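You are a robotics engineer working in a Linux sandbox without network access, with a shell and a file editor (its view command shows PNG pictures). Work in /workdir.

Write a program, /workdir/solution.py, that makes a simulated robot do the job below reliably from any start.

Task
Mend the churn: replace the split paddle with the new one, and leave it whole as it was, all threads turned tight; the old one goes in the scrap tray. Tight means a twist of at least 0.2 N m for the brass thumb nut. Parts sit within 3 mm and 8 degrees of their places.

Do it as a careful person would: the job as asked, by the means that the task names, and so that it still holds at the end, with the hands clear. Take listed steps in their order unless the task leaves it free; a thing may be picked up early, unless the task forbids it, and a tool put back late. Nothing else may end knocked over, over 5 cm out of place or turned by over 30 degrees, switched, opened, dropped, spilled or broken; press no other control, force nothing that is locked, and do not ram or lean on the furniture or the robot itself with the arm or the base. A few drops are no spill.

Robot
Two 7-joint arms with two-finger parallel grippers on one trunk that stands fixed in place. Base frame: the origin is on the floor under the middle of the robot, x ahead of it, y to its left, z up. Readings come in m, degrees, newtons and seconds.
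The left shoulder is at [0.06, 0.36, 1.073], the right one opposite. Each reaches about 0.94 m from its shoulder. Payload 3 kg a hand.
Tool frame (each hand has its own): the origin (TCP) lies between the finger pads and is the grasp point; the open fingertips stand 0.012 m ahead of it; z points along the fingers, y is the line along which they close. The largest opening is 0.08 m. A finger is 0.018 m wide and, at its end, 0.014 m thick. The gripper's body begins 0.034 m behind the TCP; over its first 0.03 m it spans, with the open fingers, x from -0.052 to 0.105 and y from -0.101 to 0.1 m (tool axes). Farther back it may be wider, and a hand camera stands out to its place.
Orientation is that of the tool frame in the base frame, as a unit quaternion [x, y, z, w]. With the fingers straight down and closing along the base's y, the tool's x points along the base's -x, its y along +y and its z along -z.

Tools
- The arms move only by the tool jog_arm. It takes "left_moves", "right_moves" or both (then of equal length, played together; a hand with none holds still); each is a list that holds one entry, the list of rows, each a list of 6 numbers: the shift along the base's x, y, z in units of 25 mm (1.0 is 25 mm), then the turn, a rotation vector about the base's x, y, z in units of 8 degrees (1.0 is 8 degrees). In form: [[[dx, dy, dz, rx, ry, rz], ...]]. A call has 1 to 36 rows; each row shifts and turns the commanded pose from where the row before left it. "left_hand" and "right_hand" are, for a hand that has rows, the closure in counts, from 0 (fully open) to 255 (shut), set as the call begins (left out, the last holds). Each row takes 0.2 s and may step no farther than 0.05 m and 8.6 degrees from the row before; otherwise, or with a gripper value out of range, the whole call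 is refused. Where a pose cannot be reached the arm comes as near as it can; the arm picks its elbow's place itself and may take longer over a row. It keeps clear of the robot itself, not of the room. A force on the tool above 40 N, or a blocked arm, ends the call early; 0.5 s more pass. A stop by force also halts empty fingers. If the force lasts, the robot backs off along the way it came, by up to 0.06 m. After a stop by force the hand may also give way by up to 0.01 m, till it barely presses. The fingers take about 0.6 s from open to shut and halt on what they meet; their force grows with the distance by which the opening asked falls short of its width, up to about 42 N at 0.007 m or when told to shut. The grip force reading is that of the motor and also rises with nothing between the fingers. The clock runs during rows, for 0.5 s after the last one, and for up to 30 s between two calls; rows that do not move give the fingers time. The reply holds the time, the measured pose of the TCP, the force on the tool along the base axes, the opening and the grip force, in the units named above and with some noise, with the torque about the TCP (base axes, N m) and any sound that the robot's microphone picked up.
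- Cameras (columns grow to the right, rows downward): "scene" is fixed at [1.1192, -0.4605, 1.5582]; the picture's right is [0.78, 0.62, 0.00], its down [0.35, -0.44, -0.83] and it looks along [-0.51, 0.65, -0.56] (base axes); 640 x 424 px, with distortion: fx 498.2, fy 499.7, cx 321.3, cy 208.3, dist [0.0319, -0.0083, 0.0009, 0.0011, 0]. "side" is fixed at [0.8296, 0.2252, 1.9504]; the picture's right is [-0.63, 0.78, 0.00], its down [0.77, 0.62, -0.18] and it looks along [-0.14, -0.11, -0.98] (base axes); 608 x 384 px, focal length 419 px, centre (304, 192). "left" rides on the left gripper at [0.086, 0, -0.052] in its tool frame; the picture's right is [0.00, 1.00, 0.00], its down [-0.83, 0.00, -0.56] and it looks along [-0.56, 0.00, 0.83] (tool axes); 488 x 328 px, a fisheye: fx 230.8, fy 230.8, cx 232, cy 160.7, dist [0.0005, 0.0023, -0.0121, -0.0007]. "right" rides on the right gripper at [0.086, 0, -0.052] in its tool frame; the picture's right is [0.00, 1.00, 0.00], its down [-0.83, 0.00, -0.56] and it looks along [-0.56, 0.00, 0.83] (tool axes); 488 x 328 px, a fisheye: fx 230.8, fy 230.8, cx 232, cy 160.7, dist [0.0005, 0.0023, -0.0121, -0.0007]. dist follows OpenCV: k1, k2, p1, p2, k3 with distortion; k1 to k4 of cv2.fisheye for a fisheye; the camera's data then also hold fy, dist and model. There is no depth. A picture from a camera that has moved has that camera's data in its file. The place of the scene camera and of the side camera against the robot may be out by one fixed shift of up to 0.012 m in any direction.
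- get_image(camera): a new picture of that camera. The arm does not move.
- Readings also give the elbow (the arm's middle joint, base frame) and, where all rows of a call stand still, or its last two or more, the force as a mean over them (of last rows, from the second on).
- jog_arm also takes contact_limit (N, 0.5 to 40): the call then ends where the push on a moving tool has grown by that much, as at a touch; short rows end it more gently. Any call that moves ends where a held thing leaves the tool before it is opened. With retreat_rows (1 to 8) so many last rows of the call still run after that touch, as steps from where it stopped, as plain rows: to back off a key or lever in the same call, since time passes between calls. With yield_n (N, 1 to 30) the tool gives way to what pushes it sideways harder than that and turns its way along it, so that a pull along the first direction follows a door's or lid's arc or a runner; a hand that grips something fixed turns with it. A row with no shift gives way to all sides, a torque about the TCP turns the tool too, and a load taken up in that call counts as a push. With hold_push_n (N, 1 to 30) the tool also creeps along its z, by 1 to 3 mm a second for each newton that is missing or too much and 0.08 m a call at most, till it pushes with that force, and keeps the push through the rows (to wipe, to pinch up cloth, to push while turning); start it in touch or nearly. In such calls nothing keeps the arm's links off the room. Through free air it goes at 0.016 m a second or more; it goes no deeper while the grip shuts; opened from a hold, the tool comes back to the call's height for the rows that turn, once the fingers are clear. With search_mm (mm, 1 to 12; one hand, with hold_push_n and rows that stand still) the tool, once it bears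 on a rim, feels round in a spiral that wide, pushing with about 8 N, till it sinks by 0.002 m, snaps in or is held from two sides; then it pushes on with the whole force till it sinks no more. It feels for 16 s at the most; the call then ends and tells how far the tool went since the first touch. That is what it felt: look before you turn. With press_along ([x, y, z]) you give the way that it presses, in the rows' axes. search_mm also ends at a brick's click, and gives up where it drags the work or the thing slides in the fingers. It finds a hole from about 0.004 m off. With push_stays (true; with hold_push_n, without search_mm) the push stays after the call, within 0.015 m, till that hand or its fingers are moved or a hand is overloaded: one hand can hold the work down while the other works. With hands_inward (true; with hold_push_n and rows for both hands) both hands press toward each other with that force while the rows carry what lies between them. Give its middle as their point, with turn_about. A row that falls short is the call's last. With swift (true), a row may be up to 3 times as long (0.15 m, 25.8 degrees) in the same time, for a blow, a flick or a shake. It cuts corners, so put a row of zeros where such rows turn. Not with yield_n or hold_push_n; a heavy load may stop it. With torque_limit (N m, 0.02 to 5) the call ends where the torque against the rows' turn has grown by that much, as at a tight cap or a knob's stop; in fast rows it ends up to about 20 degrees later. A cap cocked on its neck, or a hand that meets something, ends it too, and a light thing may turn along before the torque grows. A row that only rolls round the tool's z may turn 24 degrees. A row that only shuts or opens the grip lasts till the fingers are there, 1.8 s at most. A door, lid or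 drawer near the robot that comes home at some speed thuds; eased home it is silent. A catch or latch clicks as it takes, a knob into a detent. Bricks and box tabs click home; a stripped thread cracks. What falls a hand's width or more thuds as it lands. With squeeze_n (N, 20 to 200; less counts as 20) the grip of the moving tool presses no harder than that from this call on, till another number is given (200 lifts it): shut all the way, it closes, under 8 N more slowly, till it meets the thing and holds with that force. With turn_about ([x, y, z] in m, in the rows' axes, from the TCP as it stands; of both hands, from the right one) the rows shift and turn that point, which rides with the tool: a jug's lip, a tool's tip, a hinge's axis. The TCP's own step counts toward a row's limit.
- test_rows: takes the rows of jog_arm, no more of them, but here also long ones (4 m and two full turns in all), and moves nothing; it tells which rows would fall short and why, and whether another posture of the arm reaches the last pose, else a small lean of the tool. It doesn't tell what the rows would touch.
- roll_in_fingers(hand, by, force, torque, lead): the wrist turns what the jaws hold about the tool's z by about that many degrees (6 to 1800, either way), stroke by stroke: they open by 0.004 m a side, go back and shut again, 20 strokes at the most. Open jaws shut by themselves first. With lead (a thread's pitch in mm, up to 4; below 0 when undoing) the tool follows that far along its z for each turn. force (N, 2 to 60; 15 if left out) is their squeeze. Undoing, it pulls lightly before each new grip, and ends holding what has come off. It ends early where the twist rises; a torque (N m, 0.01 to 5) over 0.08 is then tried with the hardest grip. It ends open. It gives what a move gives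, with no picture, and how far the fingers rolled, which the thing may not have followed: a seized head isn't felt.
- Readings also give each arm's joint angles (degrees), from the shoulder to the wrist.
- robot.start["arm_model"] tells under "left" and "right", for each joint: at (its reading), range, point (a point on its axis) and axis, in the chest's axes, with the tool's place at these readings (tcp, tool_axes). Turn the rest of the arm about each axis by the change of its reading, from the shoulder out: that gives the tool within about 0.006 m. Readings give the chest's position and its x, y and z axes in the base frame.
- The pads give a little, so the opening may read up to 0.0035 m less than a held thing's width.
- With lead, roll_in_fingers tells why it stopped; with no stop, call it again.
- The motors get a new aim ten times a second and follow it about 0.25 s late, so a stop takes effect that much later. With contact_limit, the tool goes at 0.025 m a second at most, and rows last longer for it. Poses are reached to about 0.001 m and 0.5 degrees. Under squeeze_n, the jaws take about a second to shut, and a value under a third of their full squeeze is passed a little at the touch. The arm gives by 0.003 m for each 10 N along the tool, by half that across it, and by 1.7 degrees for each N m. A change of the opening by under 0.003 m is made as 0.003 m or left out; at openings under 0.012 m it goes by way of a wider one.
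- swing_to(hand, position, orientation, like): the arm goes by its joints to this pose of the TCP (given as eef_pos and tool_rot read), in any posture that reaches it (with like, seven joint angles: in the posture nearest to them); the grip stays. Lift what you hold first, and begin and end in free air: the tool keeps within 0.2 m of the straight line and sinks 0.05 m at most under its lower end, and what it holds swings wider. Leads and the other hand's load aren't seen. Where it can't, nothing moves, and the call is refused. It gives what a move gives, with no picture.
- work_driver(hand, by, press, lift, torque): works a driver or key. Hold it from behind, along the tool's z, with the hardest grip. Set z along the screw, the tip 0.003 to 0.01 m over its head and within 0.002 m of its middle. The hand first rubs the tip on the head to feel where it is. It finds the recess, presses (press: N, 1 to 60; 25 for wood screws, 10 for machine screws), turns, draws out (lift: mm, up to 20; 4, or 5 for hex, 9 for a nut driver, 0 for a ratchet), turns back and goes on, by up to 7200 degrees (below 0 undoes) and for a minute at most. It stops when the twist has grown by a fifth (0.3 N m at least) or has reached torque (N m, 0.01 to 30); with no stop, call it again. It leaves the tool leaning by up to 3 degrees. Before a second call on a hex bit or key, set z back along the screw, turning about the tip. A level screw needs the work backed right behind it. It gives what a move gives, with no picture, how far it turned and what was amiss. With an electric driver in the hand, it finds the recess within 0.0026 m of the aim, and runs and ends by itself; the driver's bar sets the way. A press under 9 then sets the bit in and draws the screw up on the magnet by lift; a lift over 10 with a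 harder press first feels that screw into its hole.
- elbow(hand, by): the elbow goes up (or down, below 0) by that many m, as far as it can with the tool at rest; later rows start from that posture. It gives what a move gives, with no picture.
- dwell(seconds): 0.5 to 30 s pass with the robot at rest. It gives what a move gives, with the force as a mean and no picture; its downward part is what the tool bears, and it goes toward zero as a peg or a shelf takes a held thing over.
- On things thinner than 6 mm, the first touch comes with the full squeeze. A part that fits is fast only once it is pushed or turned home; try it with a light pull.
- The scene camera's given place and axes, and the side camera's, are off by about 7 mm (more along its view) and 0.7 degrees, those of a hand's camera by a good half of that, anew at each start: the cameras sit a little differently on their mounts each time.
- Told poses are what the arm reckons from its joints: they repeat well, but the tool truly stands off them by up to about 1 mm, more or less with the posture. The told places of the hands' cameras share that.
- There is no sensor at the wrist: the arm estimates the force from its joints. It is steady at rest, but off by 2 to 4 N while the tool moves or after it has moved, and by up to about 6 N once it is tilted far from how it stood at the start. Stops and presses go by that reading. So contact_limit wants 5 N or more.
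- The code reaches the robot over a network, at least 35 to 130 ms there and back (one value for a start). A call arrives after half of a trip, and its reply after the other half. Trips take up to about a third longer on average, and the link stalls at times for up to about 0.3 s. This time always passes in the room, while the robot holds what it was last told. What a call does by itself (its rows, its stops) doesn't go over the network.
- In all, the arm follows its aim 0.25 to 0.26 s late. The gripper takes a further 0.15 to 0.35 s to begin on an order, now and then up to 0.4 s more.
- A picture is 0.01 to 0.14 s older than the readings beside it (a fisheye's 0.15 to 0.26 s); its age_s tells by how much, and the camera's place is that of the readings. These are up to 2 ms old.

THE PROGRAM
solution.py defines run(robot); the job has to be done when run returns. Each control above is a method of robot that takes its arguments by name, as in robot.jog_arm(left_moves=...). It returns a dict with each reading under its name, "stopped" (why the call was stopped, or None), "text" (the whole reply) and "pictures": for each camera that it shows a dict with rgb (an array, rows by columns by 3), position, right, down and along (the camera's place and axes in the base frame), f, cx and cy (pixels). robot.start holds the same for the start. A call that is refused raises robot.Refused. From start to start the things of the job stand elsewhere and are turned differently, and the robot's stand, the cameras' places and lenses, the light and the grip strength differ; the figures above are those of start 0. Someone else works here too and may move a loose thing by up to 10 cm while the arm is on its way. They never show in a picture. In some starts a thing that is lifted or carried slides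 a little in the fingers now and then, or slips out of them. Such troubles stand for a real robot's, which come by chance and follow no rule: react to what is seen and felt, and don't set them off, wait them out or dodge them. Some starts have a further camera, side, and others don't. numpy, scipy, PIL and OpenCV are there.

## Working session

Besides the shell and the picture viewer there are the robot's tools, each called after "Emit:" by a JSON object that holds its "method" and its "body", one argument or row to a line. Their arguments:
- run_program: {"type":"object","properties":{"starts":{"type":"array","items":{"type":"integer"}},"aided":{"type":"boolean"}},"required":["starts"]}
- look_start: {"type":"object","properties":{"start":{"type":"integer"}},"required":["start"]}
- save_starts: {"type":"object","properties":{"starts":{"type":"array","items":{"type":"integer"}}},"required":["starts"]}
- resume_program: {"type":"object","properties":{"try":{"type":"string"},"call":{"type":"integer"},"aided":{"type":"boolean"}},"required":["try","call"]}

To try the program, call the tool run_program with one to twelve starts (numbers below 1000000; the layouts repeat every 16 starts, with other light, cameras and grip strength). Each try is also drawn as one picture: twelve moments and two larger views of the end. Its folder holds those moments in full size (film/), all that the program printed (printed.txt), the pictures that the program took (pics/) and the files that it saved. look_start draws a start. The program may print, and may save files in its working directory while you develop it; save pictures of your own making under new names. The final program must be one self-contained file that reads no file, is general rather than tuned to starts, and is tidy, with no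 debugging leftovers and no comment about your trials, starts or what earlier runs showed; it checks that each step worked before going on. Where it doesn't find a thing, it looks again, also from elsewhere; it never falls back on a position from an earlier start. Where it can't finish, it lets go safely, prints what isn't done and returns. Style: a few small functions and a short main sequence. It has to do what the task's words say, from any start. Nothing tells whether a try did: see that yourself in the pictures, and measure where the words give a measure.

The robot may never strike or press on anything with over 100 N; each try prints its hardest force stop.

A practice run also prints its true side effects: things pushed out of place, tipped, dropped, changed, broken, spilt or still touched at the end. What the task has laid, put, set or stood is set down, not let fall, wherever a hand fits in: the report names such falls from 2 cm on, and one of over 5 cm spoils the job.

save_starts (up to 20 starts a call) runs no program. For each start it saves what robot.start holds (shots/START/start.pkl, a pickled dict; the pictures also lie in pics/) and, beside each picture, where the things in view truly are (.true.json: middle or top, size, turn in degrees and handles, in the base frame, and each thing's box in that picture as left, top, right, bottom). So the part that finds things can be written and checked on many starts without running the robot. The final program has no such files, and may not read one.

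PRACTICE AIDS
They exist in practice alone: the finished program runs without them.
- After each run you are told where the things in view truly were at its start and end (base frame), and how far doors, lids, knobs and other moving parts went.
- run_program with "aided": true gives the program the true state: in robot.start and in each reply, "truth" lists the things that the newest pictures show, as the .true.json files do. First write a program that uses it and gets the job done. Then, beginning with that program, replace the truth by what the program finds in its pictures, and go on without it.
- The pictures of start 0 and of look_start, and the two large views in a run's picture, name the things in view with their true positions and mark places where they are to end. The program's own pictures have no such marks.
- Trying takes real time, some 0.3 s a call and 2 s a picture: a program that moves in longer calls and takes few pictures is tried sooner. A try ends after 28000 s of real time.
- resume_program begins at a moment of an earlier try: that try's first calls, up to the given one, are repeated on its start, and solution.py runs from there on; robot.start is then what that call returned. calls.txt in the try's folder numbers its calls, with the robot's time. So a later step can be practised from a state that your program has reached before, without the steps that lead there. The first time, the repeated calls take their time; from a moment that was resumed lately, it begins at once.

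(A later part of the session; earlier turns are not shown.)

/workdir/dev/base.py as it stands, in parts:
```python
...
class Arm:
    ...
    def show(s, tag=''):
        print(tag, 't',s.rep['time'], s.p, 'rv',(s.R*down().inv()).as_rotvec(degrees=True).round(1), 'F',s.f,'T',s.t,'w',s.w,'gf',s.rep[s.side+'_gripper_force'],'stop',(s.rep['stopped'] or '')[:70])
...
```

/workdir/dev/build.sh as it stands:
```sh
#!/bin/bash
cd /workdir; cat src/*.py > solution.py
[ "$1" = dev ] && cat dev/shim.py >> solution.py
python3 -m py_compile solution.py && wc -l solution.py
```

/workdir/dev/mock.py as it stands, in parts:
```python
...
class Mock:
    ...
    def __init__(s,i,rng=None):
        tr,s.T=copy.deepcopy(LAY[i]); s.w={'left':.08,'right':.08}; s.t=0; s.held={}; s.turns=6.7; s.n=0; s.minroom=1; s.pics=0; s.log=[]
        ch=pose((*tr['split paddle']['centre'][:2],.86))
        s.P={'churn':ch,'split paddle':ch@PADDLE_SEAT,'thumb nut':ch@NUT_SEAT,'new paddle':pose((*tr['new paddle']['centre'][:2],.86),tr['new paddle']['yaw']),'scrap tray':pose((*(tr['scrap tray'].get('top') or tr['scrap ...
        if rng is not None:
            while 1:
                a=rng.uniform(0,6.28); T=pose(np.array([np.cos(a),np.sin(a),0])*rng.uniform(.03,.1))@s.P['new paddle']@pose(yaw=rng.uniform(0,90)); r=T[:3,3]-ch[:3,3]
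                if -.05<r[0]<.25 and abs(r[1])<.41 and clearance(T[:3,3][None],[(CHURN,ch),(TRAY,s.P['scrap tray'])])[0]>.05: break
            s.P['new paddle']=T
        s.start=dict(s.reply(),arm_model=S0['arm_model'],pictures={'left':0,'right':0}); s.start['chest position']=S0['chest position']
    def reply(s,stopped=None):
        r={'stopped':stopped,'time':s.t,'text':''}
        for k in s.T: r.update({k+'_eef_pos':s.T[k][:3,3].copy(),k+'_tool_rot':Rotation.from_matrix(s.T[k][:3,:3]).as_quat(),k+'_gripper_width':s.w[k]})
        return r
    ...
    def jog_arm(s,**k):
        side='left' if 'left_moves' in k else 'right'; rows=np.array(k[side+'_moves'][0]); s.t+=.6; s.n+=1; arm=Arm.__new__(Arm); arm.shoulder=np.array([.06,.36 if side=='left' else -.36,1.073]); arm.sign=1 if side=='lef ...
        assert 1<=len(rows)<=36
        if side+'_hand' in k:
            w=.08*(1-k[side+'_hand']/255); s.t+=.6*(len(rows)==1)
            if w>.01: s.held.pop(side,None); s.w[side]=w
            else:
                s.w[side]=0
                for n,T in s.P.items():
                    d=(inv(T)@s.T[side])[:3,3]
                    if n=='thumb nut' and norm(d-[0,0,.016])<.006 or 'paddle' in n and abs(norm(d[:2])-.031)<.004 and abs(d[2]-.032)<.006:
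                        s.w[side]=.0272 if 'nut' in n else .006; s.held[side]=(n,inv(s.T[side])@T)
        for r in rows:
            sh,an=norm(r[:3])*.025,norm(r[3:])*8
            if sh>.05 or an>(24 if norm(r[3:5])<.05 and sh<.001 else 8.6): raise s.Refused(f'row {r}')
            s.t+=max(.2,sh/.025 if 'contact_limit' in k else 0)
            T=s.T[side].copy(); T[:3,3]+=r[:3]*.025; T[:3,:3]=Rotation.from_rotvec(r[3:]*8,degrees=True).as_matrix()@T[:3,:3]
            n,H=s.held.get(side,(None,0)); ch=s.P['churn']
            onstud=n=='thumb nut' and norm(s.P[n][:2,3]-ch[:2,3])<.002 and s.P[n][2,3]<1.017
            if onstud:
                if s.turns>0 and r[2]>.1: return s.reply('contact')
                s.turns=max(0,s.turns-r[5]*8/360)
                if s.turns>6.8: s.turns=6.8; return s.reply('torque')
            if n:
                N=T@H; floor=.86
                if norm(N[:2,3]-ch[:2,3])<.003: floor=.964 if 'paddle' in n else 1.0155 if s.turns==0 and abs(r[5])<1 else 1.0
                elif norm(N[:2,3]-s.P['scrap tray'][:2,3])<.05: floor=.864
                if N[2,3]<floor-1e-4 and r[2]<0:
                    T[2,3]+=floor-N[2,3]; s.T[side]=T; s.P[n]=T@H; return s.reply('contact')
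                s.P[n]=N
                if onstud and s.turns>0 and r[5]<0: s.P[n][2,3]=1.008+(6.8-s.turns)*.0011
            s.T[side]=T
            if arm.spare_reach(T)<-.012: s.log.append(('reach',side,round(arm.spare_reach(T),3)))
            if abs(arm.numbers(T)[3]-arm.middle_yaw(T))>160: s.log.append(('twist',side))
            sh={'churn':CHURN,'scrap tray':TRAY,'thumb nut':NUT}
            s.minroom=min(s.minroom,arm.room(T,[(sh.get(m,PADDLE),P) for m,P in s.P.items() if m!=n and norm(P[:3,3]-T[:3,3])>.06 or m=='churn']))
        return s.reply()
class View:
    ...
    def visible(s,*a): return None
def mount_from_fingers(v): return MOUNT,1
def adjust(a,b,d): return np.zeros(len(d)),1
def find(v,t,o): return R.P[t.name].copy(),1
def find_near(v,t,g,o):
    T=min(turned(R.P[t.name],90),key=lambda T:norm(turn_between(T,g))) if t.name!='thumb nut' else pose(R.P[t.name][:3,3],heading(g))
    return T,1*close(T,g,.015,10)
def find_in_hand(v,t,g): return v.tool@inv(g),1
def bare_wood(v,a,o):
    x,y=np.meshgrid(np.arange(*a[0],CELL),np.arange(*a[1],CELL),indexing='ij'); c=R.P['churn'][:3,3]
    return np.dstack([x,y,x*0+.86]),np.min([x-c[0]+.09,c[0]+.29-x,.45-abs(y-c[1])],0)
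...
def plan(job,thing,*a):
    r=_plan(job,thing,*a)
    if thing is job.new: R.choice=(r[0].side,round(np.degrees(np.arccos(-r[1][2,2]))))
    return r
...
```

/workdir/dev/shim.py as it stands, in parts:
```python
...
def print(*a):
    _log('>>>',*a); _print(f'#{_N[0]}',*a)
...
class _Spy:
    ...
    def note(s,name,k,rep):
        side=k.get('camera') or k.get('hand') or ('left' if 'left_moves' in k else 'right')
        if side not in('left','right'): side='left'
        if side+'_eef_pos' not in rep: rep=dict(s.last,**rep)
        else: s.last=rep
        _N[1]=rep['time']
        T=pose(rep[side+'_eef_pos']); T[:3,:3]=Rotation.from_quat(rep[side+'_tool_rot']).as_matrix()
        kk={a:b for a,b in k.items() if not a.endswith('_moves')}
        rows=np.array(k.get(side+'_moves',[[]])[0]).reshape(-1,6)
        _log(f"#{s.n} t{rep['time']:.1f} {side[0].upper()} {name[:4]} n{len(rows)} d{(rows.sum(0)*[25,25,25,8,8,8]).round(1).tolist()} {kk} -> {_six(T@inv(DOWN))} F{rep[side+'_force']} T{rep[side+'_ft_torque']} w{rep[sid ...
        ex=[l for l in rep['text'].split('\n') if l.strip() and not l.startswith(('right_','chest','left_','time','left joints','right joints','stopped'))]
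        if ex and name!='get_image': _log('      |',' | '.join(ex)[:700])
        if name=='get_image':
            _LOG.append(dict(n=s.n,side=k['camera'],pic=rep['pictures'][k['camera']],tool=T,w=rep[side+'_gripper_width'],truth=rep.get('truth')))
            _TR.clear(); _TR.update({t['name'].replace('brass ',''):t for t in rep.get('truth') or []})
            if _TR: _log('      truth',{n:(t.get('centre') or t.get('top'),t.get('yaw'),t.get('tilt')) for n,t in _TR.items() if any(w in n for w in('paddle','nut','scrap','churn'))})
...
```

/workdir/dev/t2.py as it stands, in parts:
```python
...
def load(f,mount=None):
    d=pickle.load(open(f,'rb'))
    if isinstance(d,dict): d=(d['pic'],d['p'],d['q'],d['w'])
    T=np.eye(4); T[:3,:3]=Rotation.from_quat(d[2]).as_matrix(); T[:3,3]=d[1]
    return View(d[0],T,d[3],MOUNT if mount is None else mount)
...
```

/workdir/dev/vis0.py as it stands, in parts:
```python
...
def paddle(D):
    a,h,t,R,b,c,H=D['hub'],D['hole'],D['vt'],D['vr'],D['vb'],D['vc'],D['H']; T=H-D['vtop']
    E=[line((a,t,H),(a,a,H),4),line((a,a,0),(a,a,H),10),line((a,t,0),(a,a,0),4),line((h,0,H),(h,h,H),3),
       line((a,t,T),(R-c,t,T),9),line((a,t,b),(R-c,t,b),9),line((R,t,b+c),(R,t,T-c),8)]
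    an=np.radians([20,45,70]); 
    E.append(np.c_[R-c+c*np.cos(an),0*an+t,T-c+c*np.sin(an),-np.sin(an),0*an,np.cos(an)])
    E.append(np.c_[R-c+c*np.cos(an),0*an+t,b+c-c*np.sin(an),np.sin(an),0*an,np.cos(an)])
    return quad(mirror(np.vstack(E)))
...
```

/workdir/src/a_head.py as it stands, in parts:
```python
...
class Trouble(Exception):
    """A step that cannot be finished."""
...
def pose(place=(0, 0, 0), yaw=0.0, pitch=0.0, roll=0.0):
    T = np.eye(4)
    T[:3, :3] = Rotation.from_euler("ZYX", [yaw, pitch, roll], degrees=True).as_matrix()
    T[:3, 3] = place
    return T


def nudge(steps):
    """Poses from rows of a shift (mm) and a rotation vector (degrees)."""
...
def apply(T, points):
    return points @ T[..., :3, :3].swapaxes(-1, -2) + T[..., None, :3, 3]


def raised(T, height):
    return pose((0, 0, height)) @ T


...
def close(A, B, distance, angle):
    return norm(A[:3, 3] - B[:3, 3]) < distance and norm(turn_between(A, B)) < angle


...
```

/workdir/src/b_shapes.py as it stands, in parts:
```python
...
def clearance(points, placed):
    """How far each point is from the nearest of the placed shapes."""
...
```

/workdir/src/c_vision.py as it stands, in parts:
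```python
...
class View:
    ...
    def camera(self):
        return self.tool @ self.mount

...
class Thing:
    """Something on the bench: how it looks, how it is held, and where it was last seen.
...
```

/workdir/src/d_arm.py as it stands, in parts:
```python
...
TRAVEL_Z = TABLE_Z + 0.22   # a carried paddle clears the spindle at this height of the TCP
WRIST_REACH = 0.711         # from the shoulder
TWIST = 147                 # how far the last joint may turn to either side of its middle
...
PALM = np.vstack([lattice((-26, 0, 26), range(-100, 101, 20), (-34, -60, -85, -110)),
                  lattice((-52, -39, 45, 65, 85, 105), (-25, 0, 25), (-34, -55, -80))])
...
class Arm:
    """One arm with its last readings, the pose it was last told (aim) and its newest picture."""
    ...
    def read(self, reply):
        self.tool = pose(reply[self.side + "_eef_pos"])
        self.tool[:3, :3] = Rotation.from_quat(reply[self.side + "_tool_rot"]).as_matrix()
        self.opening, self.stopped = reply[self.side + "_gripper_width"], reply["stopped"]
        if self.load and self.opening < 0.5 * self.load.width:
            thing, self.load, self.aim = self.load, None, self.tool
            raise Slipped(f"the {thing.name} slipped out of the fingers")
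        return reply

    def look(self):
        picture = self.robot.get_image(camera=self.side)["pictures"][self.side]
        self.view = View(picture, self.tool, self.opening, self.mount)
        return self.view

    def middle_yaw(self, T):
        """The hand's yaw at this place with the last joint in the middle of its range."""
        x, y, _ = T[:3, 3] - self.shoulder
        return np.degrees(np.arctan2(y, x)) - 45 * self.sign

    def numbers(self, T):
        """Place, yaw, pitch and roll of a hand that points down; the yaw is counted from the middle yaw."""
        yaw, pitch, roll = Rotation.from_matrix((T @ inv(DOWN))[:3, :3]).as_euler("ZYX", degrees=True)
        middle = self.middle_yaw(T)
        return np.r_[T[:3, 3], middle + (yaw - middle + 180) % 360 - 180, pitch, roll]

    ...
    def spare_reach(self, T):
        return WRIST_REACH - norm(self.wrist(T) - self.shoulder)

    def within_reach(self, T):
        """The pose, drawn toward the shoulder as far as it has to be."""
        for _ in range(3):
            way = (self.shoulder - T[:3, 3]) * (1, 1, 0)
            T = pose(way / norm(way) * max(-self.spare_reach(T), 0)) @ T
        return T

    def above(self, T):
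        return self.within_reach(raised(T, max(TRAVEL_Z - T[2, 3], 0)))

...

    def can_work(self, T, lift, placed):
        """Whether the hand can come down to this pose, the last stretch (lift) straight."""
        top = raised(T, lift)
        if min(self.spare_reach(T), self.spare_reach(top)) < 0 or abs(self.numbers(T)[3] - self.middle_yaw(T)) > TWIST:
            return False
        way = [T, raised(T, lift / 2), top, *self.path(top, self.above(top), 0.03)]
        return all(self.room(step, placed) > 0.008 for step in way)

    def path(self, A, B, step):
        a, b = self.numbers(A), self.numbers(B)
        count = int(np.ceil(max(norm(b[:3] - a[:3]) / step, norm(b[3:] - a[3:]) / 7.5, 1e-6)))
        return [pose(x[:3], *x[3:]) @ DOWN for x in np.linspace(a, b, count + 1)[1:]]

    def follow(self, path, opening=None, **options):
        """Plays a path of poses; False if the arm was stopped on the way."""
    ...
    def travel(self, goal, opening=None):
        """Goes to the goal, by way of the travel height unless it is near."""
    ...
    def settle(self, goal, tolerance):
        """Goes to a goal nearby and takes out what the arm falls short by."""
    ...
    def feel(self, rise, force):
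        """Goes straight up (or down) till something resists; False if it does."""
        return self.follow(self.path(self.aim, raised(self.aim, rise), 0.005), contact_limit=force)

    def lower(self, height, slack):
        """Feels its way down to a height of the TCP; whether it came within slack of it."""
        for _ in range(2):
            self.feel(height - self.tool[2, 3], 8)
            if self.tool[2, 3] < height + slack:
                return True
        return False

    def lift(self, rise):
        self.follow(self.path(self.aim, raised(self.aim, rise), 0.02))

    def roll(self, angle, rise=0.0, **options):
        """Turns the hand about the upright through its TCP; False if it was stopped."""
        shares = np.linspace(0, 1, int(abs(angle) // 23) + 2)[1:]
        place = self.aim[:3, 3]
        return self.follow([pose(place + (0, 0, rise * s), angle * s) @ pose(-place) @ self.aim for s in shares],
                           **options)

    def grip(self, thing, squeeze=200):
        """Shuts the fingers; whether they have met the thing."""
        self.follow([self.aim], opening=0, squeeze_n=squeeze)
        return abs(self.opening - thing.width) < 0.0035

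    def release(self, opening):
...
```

```bash
cd /workdir; python3 - <<'E'
p='src/d_arm.py'; s=open(p).read()
s=s.replace('''    def can_work(self, T, lift, placed):
        """Whether the hand can come down to this pose, the last stretch (lift) straight."""
        top = raised(T, lift)
        if min(self.spare_reach(T), self.spare_reach(top)) < 0 or abs(self.numbers(T)[3] - self.middle_yaw(T)) > TWIST:
            return False
        way = [T, raised(T, lift / 2), top, *self.path(top, self.above(top), 0.03)]
        return all(self.room(step, placed) > 0.008 for step in way)
''','''    def can_work(self, T, lift, placed, margin):
        """Whether the hand can come down to this pose with a margin, the last stretch (lift) straight."""
        top, twist = raised(T, lift), abs(self.numbers(T)[3] - self.middle_yaw(T))
        if min(self.spare_reach(T), self.spare_reach(top), (TWIST + 12 - twist) * MM) < margin:
            return False
        way = [T, raised(T, lift / 2), top, *self.path(top, self.above(top), 0.03)]
        return all(self.room(step, placed) > margin for step in way)
''')
s=s.replace("WRIST_REACH = 0.711 ","WRIST_REACH = 0.719 ")
s=s.replace("max(-self.spare_reach(T), 0)) @ T","max(0.008 - self.spare_reach(T), 0)) @ T")
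s=s.replace('''        self.opening, self.stopped = reply[self.side + "_gripper_width"], reply["stopped"]
''','''        self.opening, self.stopped = reply[self.side + "_gripper_width"], reply["stopped"]
        self.twist = reply[self.side + "_ft_torque"][2]
''')
s=s.replace('''    def grip(self, thing, squeeze=200):
        """Shuts the fingers; whether they have met the thing."""
        self.follow([self.aim], opening=0, squeeze_n=squeeze)''','''    def grip(self, thing):
        """Shuts the fingers; whether they have met the thing."""
        self.follow([self.aim], opening=0)''')
open(p,'w').write(s)
E
cat > src/e_job.py <<'E'
# ---------------------------------------------------------------- the workplace

HOVER = 0.05          # the hand looks at a thing from this far above its grip
SPINDLE_LIFT = 0.07   # draws a paddle clear of the spindle
GAPE = 0.046          # the opening with which the hand comes down
MARGINS = (0.009, 0.003)   # in reach and room: the one preferred, and the least
NUT_GRIP = pose((0, 0, 0.016))
LOOKOUTS = [("left", 0.52, 0.15), ("left", 0.55, -0.08), ("left", 0.52, 0.42), ("left", 0.68, 0.2),
            ("right", 0.52, -0.25), ("right", 0.68, -0.15)]

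# Where a thing may be put: places in the frame of what it goes onto (None for the bench), the best first;
# the step of the turns that will do; how far it comes straight down; how much too high it may come to rest.
Target = namedtuple("Target", "onto places step lift slack")


def grips(shape, place, yaws):
    """The hand's poses in a thing's frame, each with a mark for how awkward it is."""
    options = [(abs(lean) + flip / 15, pose(yaw=yaw) @ place @ pose(pitch=-lean) @ pose(yaw=flip) @ DOWN)
               for lean in range(-21, 36, 7) for flip in (0, 180) for yaw in yaws]
    return [(mark, grip) for mark, grip in options if clearance(apply(grip, PALM), [(shape, pose())]).min() > 0.004]


def turned(T, step):
    return [T @ pose(yaw=yaw) for yaw in range(0, 360, step)]


class Job:
    """The arms and the things of the job."""

    def __init__(self, robot):
        self.arms = {side: Arm(robot, side) for side in ("left", "right")}
        self.arm = self.arms["left"]
        vanes = grips(PADDLE, pose((-0.031, 0, 0.032)), range(0, 360, 90))
        self.churn = Thing("churn", CHURN, darkness, 0.06, 0.07, range(0, 360, 20))
        self.tray = Thing("scrap tray", TRAY, blue, 0.012, 0.07, range(0, 180, 15))
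        self.old = Thing("split paddle", PADDLE, darkness, 0.025, 0.035, range(0, 90, 15), vanes, 0.006)
        self.new = Thing("new paddle", PADDLE, orange, 0.025, 0.035, range(0, 90, 15), vanes, 0.006)
        self.nut = Thing("thumb nut", NUT, brassy, 0.01, 0.014, [0], grips(NUT, NUT_GRIP, range(0, 360, 30)), 0.0272)

    def around(self, thing=None):
        """The shapes and places of all other things that stand somewhere."""
        return [(other.shape, other.place) for other in (self.churn, self.tray, self.old, self.new, self.nut)
                if other is not thing and other.place is not None]

    def use(self, arm):
        """Gives the bench to this arm; the other one withdraws."""
        for other in self.arms.values():
            if other is not arm and not close(other.aim, other.rest, 0.01, 5):
                other.travel(other.rest)
        self.arm = arm
        return arm


def outlooks(job):
    """The newest picture, and then one from each lookout. A hand that holds something does all the looking."""
    yield job.arm.view
    for side, x, y in LOOKOUTS:
        if side == job.arm.side or not job.arm.load:
            arm = job.use(job.arms[side])
            arm.travel(arm.within_reach(pose((x, y, 1.22)) @ DOWN), None if arm.load else 0.08)
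            yield arm.look()


def spot(job, view, thing):
    """Whether the picture shows the thing, where it was or elsewhere; its place is brought up to date."""
    others = job.around(thing)
    place, support = find_near(view, thing, thing.place, others) if thing.place is not None else (None, 0)
    if support < SURE + 0.1:
        place, support = max((place, support), find(view, thing, others), key=lambda fit: fit[1])
    if support >= SURE:
        thing.place = place
    return support >= SURE


def seek(job, thing):
    if not any(spot(job, view, thing) for view in outlooks(job)):
        raise Trouble(f"the {thing.name} is nowhere to be seen")


def parking(job, thing):
    """Places on bare wood for a thing: roomy, near the churn and in easy reach."""
    places, bare = job.wood
    room = np.minimum(bare, clearance(places, job.around(thing))) - thing.radius
    marks = (4 * np.minimum(room, 0.055) - 0.3 * norm(places - job.churn.place[:3, 3], axis=-1)
             - np.maximum(norm(places[..., :2] - job.arm.shoulder[:2], axis=-1) - 0.68, 0))
    best = places[room > 0.025][np.argsort(-marks[room > 0.025])]
    return Target(None, [pose(place) for place in best[:40]], 30, HOVER, 0.005)


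# ---------------------------------------------------------------- carrying

def frame_of(target):
    return target.onto.place if target.onto else pose()


def goal_for(job, arm, thing, grip, target, margins):
    """The best goal that the hand can serve with this grip, in the target's frame, or None."""
    frame, others = frame_of(target), job.around(thing)
    for margin in margins:
        for place in target.places:
            for goal in sorted(turned(place, target.step), key=lambda T: abs(arm.numbers(frame @ T @ grip)[3])):
                if arm.can_work(frame @ goal @ grip, target.lift, others, margin):
                    return goal
    return None


def plan(job, thing, target):
    """The arm, grip and straight lift to take a thing with: suited to the target if that can be."""
    options = [(mark + 15 * (arm.side == "right") + abs(arm.numbers(thing.place @ grip)[3]) / 15, arm, grip)
               for arm in job.arms.values() for mark, grip in thing.grips]
    options.sort(key=lambda option: option[0])
    draw = HOVER if thing.place[2, 3] < TABLE_Z + 0.05 else SPINDLE_LIFT
    for direct in (True, False):
        for margin in MARGINS:
            for _, arm, grip in options:
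                if arm.can_work(thing.place @ grip, draw, job.around(thing), margin):
                    if not direct or goal_for(job, arm, thing, grip, target, [margin]) is not None:
                        return arm, grip, draw
    raise Trouble(f"neither hand gets at the {thing.name}")


def pick(job, thing, target):
    """Takes a thing up; it is looked at once more from just above, since it may have been moved."""
    for _ in range(7):
        arm, grip, draw = plan(job, thing, target)
        top = raised(thing.place @ grip, HOVER)
        job.use(arm).travel(top, GAPE)
        arm.look()
        seek(job, thing)
        hold = thing.place @ grip
        if not (close(arm.tool, raised(hold, HOVER), 0.012, 8) and arm.can_work(hold, draw, job.around(thing), 0)):
            continue
        arm.settle(raised(hold, HOVER), 1.2 * MM)
        if arm.lower(hold[2, 3], 0.003) and arm.grip(thing):
            arm.load, arm.held = thing, grip
            if arm.feel(draw, 15):
                return
        arm.release(GAPE)
        arm.lift(top[2, 3] - arm.aim[2, 3])
    raise Trouble(f"the {thing.name} cannot be picked up")


def sight(job, target):
    """Looks how the held thing sits in the fingers, and gives the target's frame as the same picture shows it."""
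    arm = job.arm
    carried, support = find_in_hand(arm.look(), arm.load, arm.held)
    if support >= SURE:
        arm.held = inv(carried) @ arm.tool
    arm.load.place = arm.tool @ inv(arm.held)
    if target.onto is job.churn:
        place, support = find_near(arm.view, job.churn, job.churn.place, job.around(job.churn))
        return place if support >= SURE else job.churn.place
    if target.onto:
        seek(job, target.onto)
    return frame_of(target)


def lower_onto(job, target, height):
    """Lowers the held thing till it rests; on the spindle it feels round for the hole if it has to."""
    arm = job.arm
    if arm.lower(height - 0.003, 0.003 + target.slack):
        return True
    if target.onto is job.churn:
        arm.follow([arm.aim] * 2, hold_push_n=7, search_mm=4, press_along=[0, 0, -1])
    return arm.tool[2, 3] < height + target.slack


def put(job, target):
    """Sets the held thing down and lets go; False if the hand cannot serve the target as it holds the thing."""
    arm, thing = job.arm, job.arm.load
    for _ in range(7):
        goal = goal_for(job, arm, thing, arm.held, target, MARGINS)
        if goal is None:
            return False
        arm.travel(raised(frame_of(target) @ goal @ arm.held, target.lift))
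        goal = sight(job, target) @ goal
        hand = goal @ arm.held
        top = raised(hand, target.lift)
        if not (close(arm.tool, top, 0.012, 8) and arm.can_work(hand, target.lift, job.around(thing), 0)):
            continue
        arm.settle(top, target.slack / 4)
        if lower_onto(job, target, hand[2, 3]):
            thing.place = goal
            arm.release(GAPE)
            arm.lift(HOVER)
            return True
        arm.feel(top[2, 3] - arm.aim[2, 3], 20)
        if not target.onto:
            target = target._replace(places=[T for T in target.places if not close(T, goal, 0.08, 360)])
    return False


def carry(job, thing, target):
    """Brings a thing to the target and sees that it is there; takes it up again if it is not."""
    for _ in range(6):
        try:
            if not job.arm.load:
                pick(job, thing, target)
            arrived = put(job, target)
            if not arrived and not put(job, parking(job, thing)):
                raise Trouble(f"the {thing.name} cannot be set down")
        except Slipped as slip:
            print(f"{slip}; looking for it")
            job.arm.release(0.08)
            arrived, thing.place = False, None
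        meant = thing.place
        job.arm.look()
        seek(job, thing)
        if arrived and close(thing.place, meant, 0.003 if target.onto is job.churn else 0.015, 360):
            return
    raise Trouble(f"the {thing.name} does not stay in its place")


# ---------------------------------------------------------------- the thumb nut on its stud

STROKE = 2 * TWIST
CLIMB = PITCH * STROKE / 360
TIGHT = 0.27   # N m, with something in hand for the error of the reading


def take_hold(job, way):
    """Grips the nut on its stud, with the wrist wound back for a full stroke (way 1 undoes, -1 tightens)."""
    arm = job.use(job.arms["left"])
    hold = pose(job.nut.place[:3, 3]) @ NUT_GRIP
    yaw = arm.middle_yaw(hold) - way * TWIST
    if not close(arm.aim, hold, 0.07, 360):
        arm.travel(raised(hold, HOVER) @ DOWN, GAPE)
    arm.roll(yaw - arm.numbers(arm.aim)[3])
    hold = hold @ pose(yaw=yaw) @ DOWN
    if arm.aim[2, 3] > hold[2, 3] + 0.006:
        arm.settle(raised(hold, 0.025), 1.0 * MM)
        arm.lower(hold[2, 3], 0.003)
    arm.settle(hold, 1.2 * MM)
    if not arm.grip(job.nut):
        raise Trouble("the fingers do not find the thumb nut on its stud")


def twist_borne(job):
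    """Leans on the nut in small steps, and gives the twist that it stood.

    The reading drifts as the arm moves, so the twist is what it loses when the fingers open at rest.
    """
    arm, borne = job.arm, 0.0
    take_hold(job, -1)
    slack = arm.twist
    for _ in range(60):
        arm.roll(-2)
        if arm.twist - slack > TIGHT:
            loaded = arm.twist
            arm.release(0.038)
            slack, borne = arm.twist, loaded - arm.twist
            if borne > TIGHT:
                return borne
            arm.grip(job.nut)
    arm.release(0.038)
    return borne


# ---------------------------------------------------------------- the steps

def calibrate(job):
    """Finds how each camera sits on its hand, from where the fingers show."""
    for arm in job.arms.values():
        arm.mount, support = mount_from_fingers(arm.view)
        if support < 0.6:
            job.use(arm).travel(pose((0.6, 0.25 * arm.sign, 1.15)) @ DOWN)
            arm.mount, support = mount_from_fingers(arm.look())
        arm.view.mount = arm.mount
    job.use(job.arms["left"])


def place_churn(job, place):
    job.churn.place, job.old.place, job.nut.place = place, place @ PADDLE_SEAT, place @ NUT_SEAT
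    for thing in (job.tray, job.old, job.new, job.nut):
        thing.area = place[:2, 3:] + BENCH


def measure_churn(job, whole):
    """Looks at the churn closely from two opposite sides, which also trues up the left camera."""
    arm = job.use(job.arms["left"])
    arm.travel(pose(job.nut.place[:3, 3]) @ raised(NUT_GRIP, 0.04) @ DOWN, GAPE)
    views = [arm.look()]
    churn, _ = find_near(arm.view, whole, whole.place, ())
    arm.roll(-170)
    arm.follow([arm.aim])
    views.append(arm.look())
    sightings = [(view, view.visible(whole.shape, churn)) for view in views]
    x, support = adjust(sightings, lambda x: [inv(view.tool @ nudge(x[6:]) @ arm.mount) @ churn @ nudge(x[:6])
                                              for view in views], (2, 2, 1, 0, 0, 1, 0.3, 0.3, 0.3, 0.5, 0.5, 0.5))
    if support >= SURE:
        arm.mount = nudge(x[6:]) @ arm.mount
        place_churn(job, churn @ nudge(x[:6]))
    return support >= SURE


def survey(job):
    """Finds the churn, bare wood for the nut, the tray and the new paddle."""
    for _ in range(3):
        job.churn.place = job.old.place = job.nut.place = None
        whole = Thing("churn", WHOLE_CHURN, darkness, 0.06, 0.07, range(0, 360, 20))
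        seek(job, whole)
        whole.place = max((find_near(job.arm.view, whole, T, ()) for T in turned(whole.place, 90)),
                          key=lambda fit: fit[1])[0]
        place_churn(job, whole.place)
        for view in outlooks(job):
            job.wood = [part[::5, ::5] for part in bare_wood(view, job.nut.area, job.around())]
            if len(parking(job, job.new).places) > 10:
                break
        seek(job, job.tray)
        seek(job, job.new)
        if measure_churn(job, whole):
            return
    raise Trouble("the churn does not show clearly from close by")


def undo_nut(job):
    """Unscrews the nut stroke by stroke, till a light pull brings it away."""
    arm = job.arms["left"]
    for _ in range(16):
        take_hold(job, 1)
        if arm.roll(STROKE, CLIMB):
            job.nut.place = raised(job.nut.place, CLIMB)
        if arm.feel(0.02, 8):
            arm.load, arm.held = job.nut, NUT_GRIP @ DOWN
            return
        arm.release(0.038)
    raise Trouble("the thumb nut does not come off")


def park_nut(job):
    carry(job, job.nut, parking(job, job.nut))


def scrap_old_paddle(job):
    floor = [pose((x, y, 0.005)) for x, y in [(0, 0), (0, 0.015), (0, -0.015), (0.02, 0), (-0.02, 0)]]
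    carry(job, job.old, Target(job.tray, floor, 30, HOVER, 0.007))


def fit_new_paddle(job):
    carry(job, job.new, Target(job.churn, [PADDLE_SEAT], 90, SPINDLE_LIFT, 0.0025))


def seat_nut(job):
    carry(job, job.nut, Target(job.churn, [THREAD_START], 30, 0.02, 0.0025))


def tighten_nut(job):
    """Runs the nut down till the pads slip on it, sees that it is home, and measures the twist."""
    arm, home = job.arms["left"], job.churn.place @ NUT_SEAT
    gap = THREAD_START[2, 3] - NUT_SEAT[2, 3]
    for _ in range(4):
        for _ in range(int(gap / CLIMB) + 2):
            job.nut.place = raised(home, gap)
            take_hold(job, -1)
            arm.roll(-STROKE, -min(CLIMB, gap))
            arm.release(0.038)
            gap = max(gap - CLIMB, 0)
        twist = twist_borne(job)
        arm.lift(0.03)
        seen, support = find_near(arm.look(), job.nut, home, job.around(job.nut))
        gap = max(seen[2, 3] - home[2, 3], 0) if support >= SURE else 0
        if twist > TIGHT and support >= SURE and close(seen, home, 0.002, 360):
            print(f"The thumb nut is home and stands a twist of {twist:.2f} N m.")
            return
    raise Trouble("the thumb nut does not turn tight")


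def withdraw(job):
    """Sets down what is still held, and takes both hands clear."""
    if job.arm.load and not put(job, parking(job, job.arm.load)):
        job.arm.feel(TABLE_Z - job.arm.aim[2, 3], 8)
    job.arm.release(GAPE)
    job.arm.lift(0.02)
    job.use(None)


STEPS = (calibrate, survey, undo_nut, park_nut, scrap_old_paddle, fit_new_paddle, seat_nut, tighten_nut)


def run(robot):
    job, left = Job(robot), list(STEPS)
    try:
        while left:
            left[0](job)
            left.pop(0)
        print("The churn is mended.")
    except (Trouble, robot.Refused) as why:
        print(f"Stopped: {why}. Not done:", ", ".join(step.__name__.replace("_", " ") for step in left))
    try:
        withdraw(job)
    except (Trouble, robot.Refused) as why:
        print(f"The hands are not clear: {why}")
E
python3 - <<'E'
p='/workdir/dev/mock.py'; s=open(p).read()
s=s.replace("k+'_gripper_width':s.w[k]}","k+'_gripper_width':s.w[k],k+'_ft_torque':[0,0,getattr(s,'tw',0)*(s.w[k]<.03)]}")
s=s.replace("if s.turns>6.8: s.turns=6.8; return s.reply('torque')","s.tw=.4*(s.turns>6.0 and r[5]<0); s.turns=min(s.turns,6.0) if r[5]<0 else s.turns")
s=s.replace("s.P[n][2,3]=1.008+(6.8-s.turns)*.0011","s.P[n][2,3]=1.008+(6-s.turns)*.00125")
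s=s.replace("if s.turns>0 and r[2]>.1","if s.turns>0 and r[2]>.1 and abs(r[5])<.01").replace("arm.spare_reach(T)<-.012","arm.spare_reach(T)<-.003")
s=s.replace("s.w[side]=w\n","s.w[side]=w; s.tw=0\n")
s=s.replace("    if thing is job.new: R.choice=(r[0].side,round(np.degrees(np.arccos(-r[1][2,2]))))","    if thing is job.new: R.choice=(R.choice or ())+(r[0].side,round(np.degrees(np.arccos(-r[1][2,2]))))")
open(p,'w').write(s)
p='/workdir/dev/shim.py'; s=open(p).read()
s=s.replace("w{rep[side+'_gripper_width']} q7","w{rep[side+'_gripper_width']} g{rep[side+'_gripper_force']} q7")
open(p,'w').write(s)
E
python3 dev/mock.py 16 | grep -v -E "^The (churn is m|thumb nut is home)"
```

```text
0 churn [0.73 0.05] rel [ 0.04  -0.152] ('right', 0) t 285 calls 126 pics 14 room 0.010 cpu 1.3 []
1 churn [0.73 0.15] rel [ 0.025 -0.125] ('right', 21) t 287 calls 126 pics 14 room 0.010 cpu 1.5 []
2 churn [0.68 0.05] rel [ 0.053 -0.166] ('right', 0) t 285 calls 126 pics 14 room 0.010 cpu 1.3 []
3 churn [0.68 0.15] rel [ 0.133 -0.099] ('left', 0) t 274 calls 124 pics 14 room 0.010 cpu 1.2 []
4 churn [0.68 0.05] rel [ 0.122 -0.23 ] ('right', 0) t 285 calls 126 pics 14 room 0.010 cpu 1.2 []
5 churn [0.68 0.05] rel [-0.01  -0.131] ('left', 0) t 275 calls 124 pics 14 room 0.010 cpu 1.2 []
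6 churn [0.68 0.15] rel [ 0.067 -0.277] ('left', 7) t 275 calls 124 pics 14 room 0.010 cpu 1.3 []
7 churn [0.68 0.1 ] rel [ 0.082 -0.195] ('right', 0) t 283 calls 126 pics 14 room 0.010 cpu 1.3 []
8 churn [0.63 0.2 ] rel [ 0.145 -0.065] ('left', 0) t 279 calls 124 pics 14 room 0.010 cpu 1.3 []
9 churn [0.68 0.05] rel [ 0.171 -0.08 ] ('right', 28) t 286 calls 126 pics 14 room 0.010 cpu 1.3 []
10 churn [0.68 0.1 ] rel [ 0.031 -0.248] ('left', 7) t 277 calls 124 pics 14 room 0.010 cpu 1.3 []
11 churn [0.68 0.1 ] rel [ 0.141 -0.194] ('right', 0) t 286 calls 126 pics 14 room 0.010 cpu 1.3 []
12 churn [0.63 0.2 ] rel [ 0.02  -0.113] ('left', 0) t 277 calls 124 pics 14 room 0.010 cpu 1.2 []
13 churn [0.68 0.05] rel [ 0.075 -0.136] ('right', 0) t 286 calls 126 pics 14 room 0.010 cpu 1.3 []
14 churn [0.68 0.05] rel [-0.023 -0.268] ('left', 7) t 279 calls 124 pics 14 room 0.010 cpu 1.3 []
15 churn [0.68 0.05] rel [ 0.055 -0.297] ('right', 0) t 284 calls 126 pics 14 room 0.010 cpu 1.3 []
```

```bash
cd /workdir; dev/build.sh dev
```

```text
1077 solution.py
```

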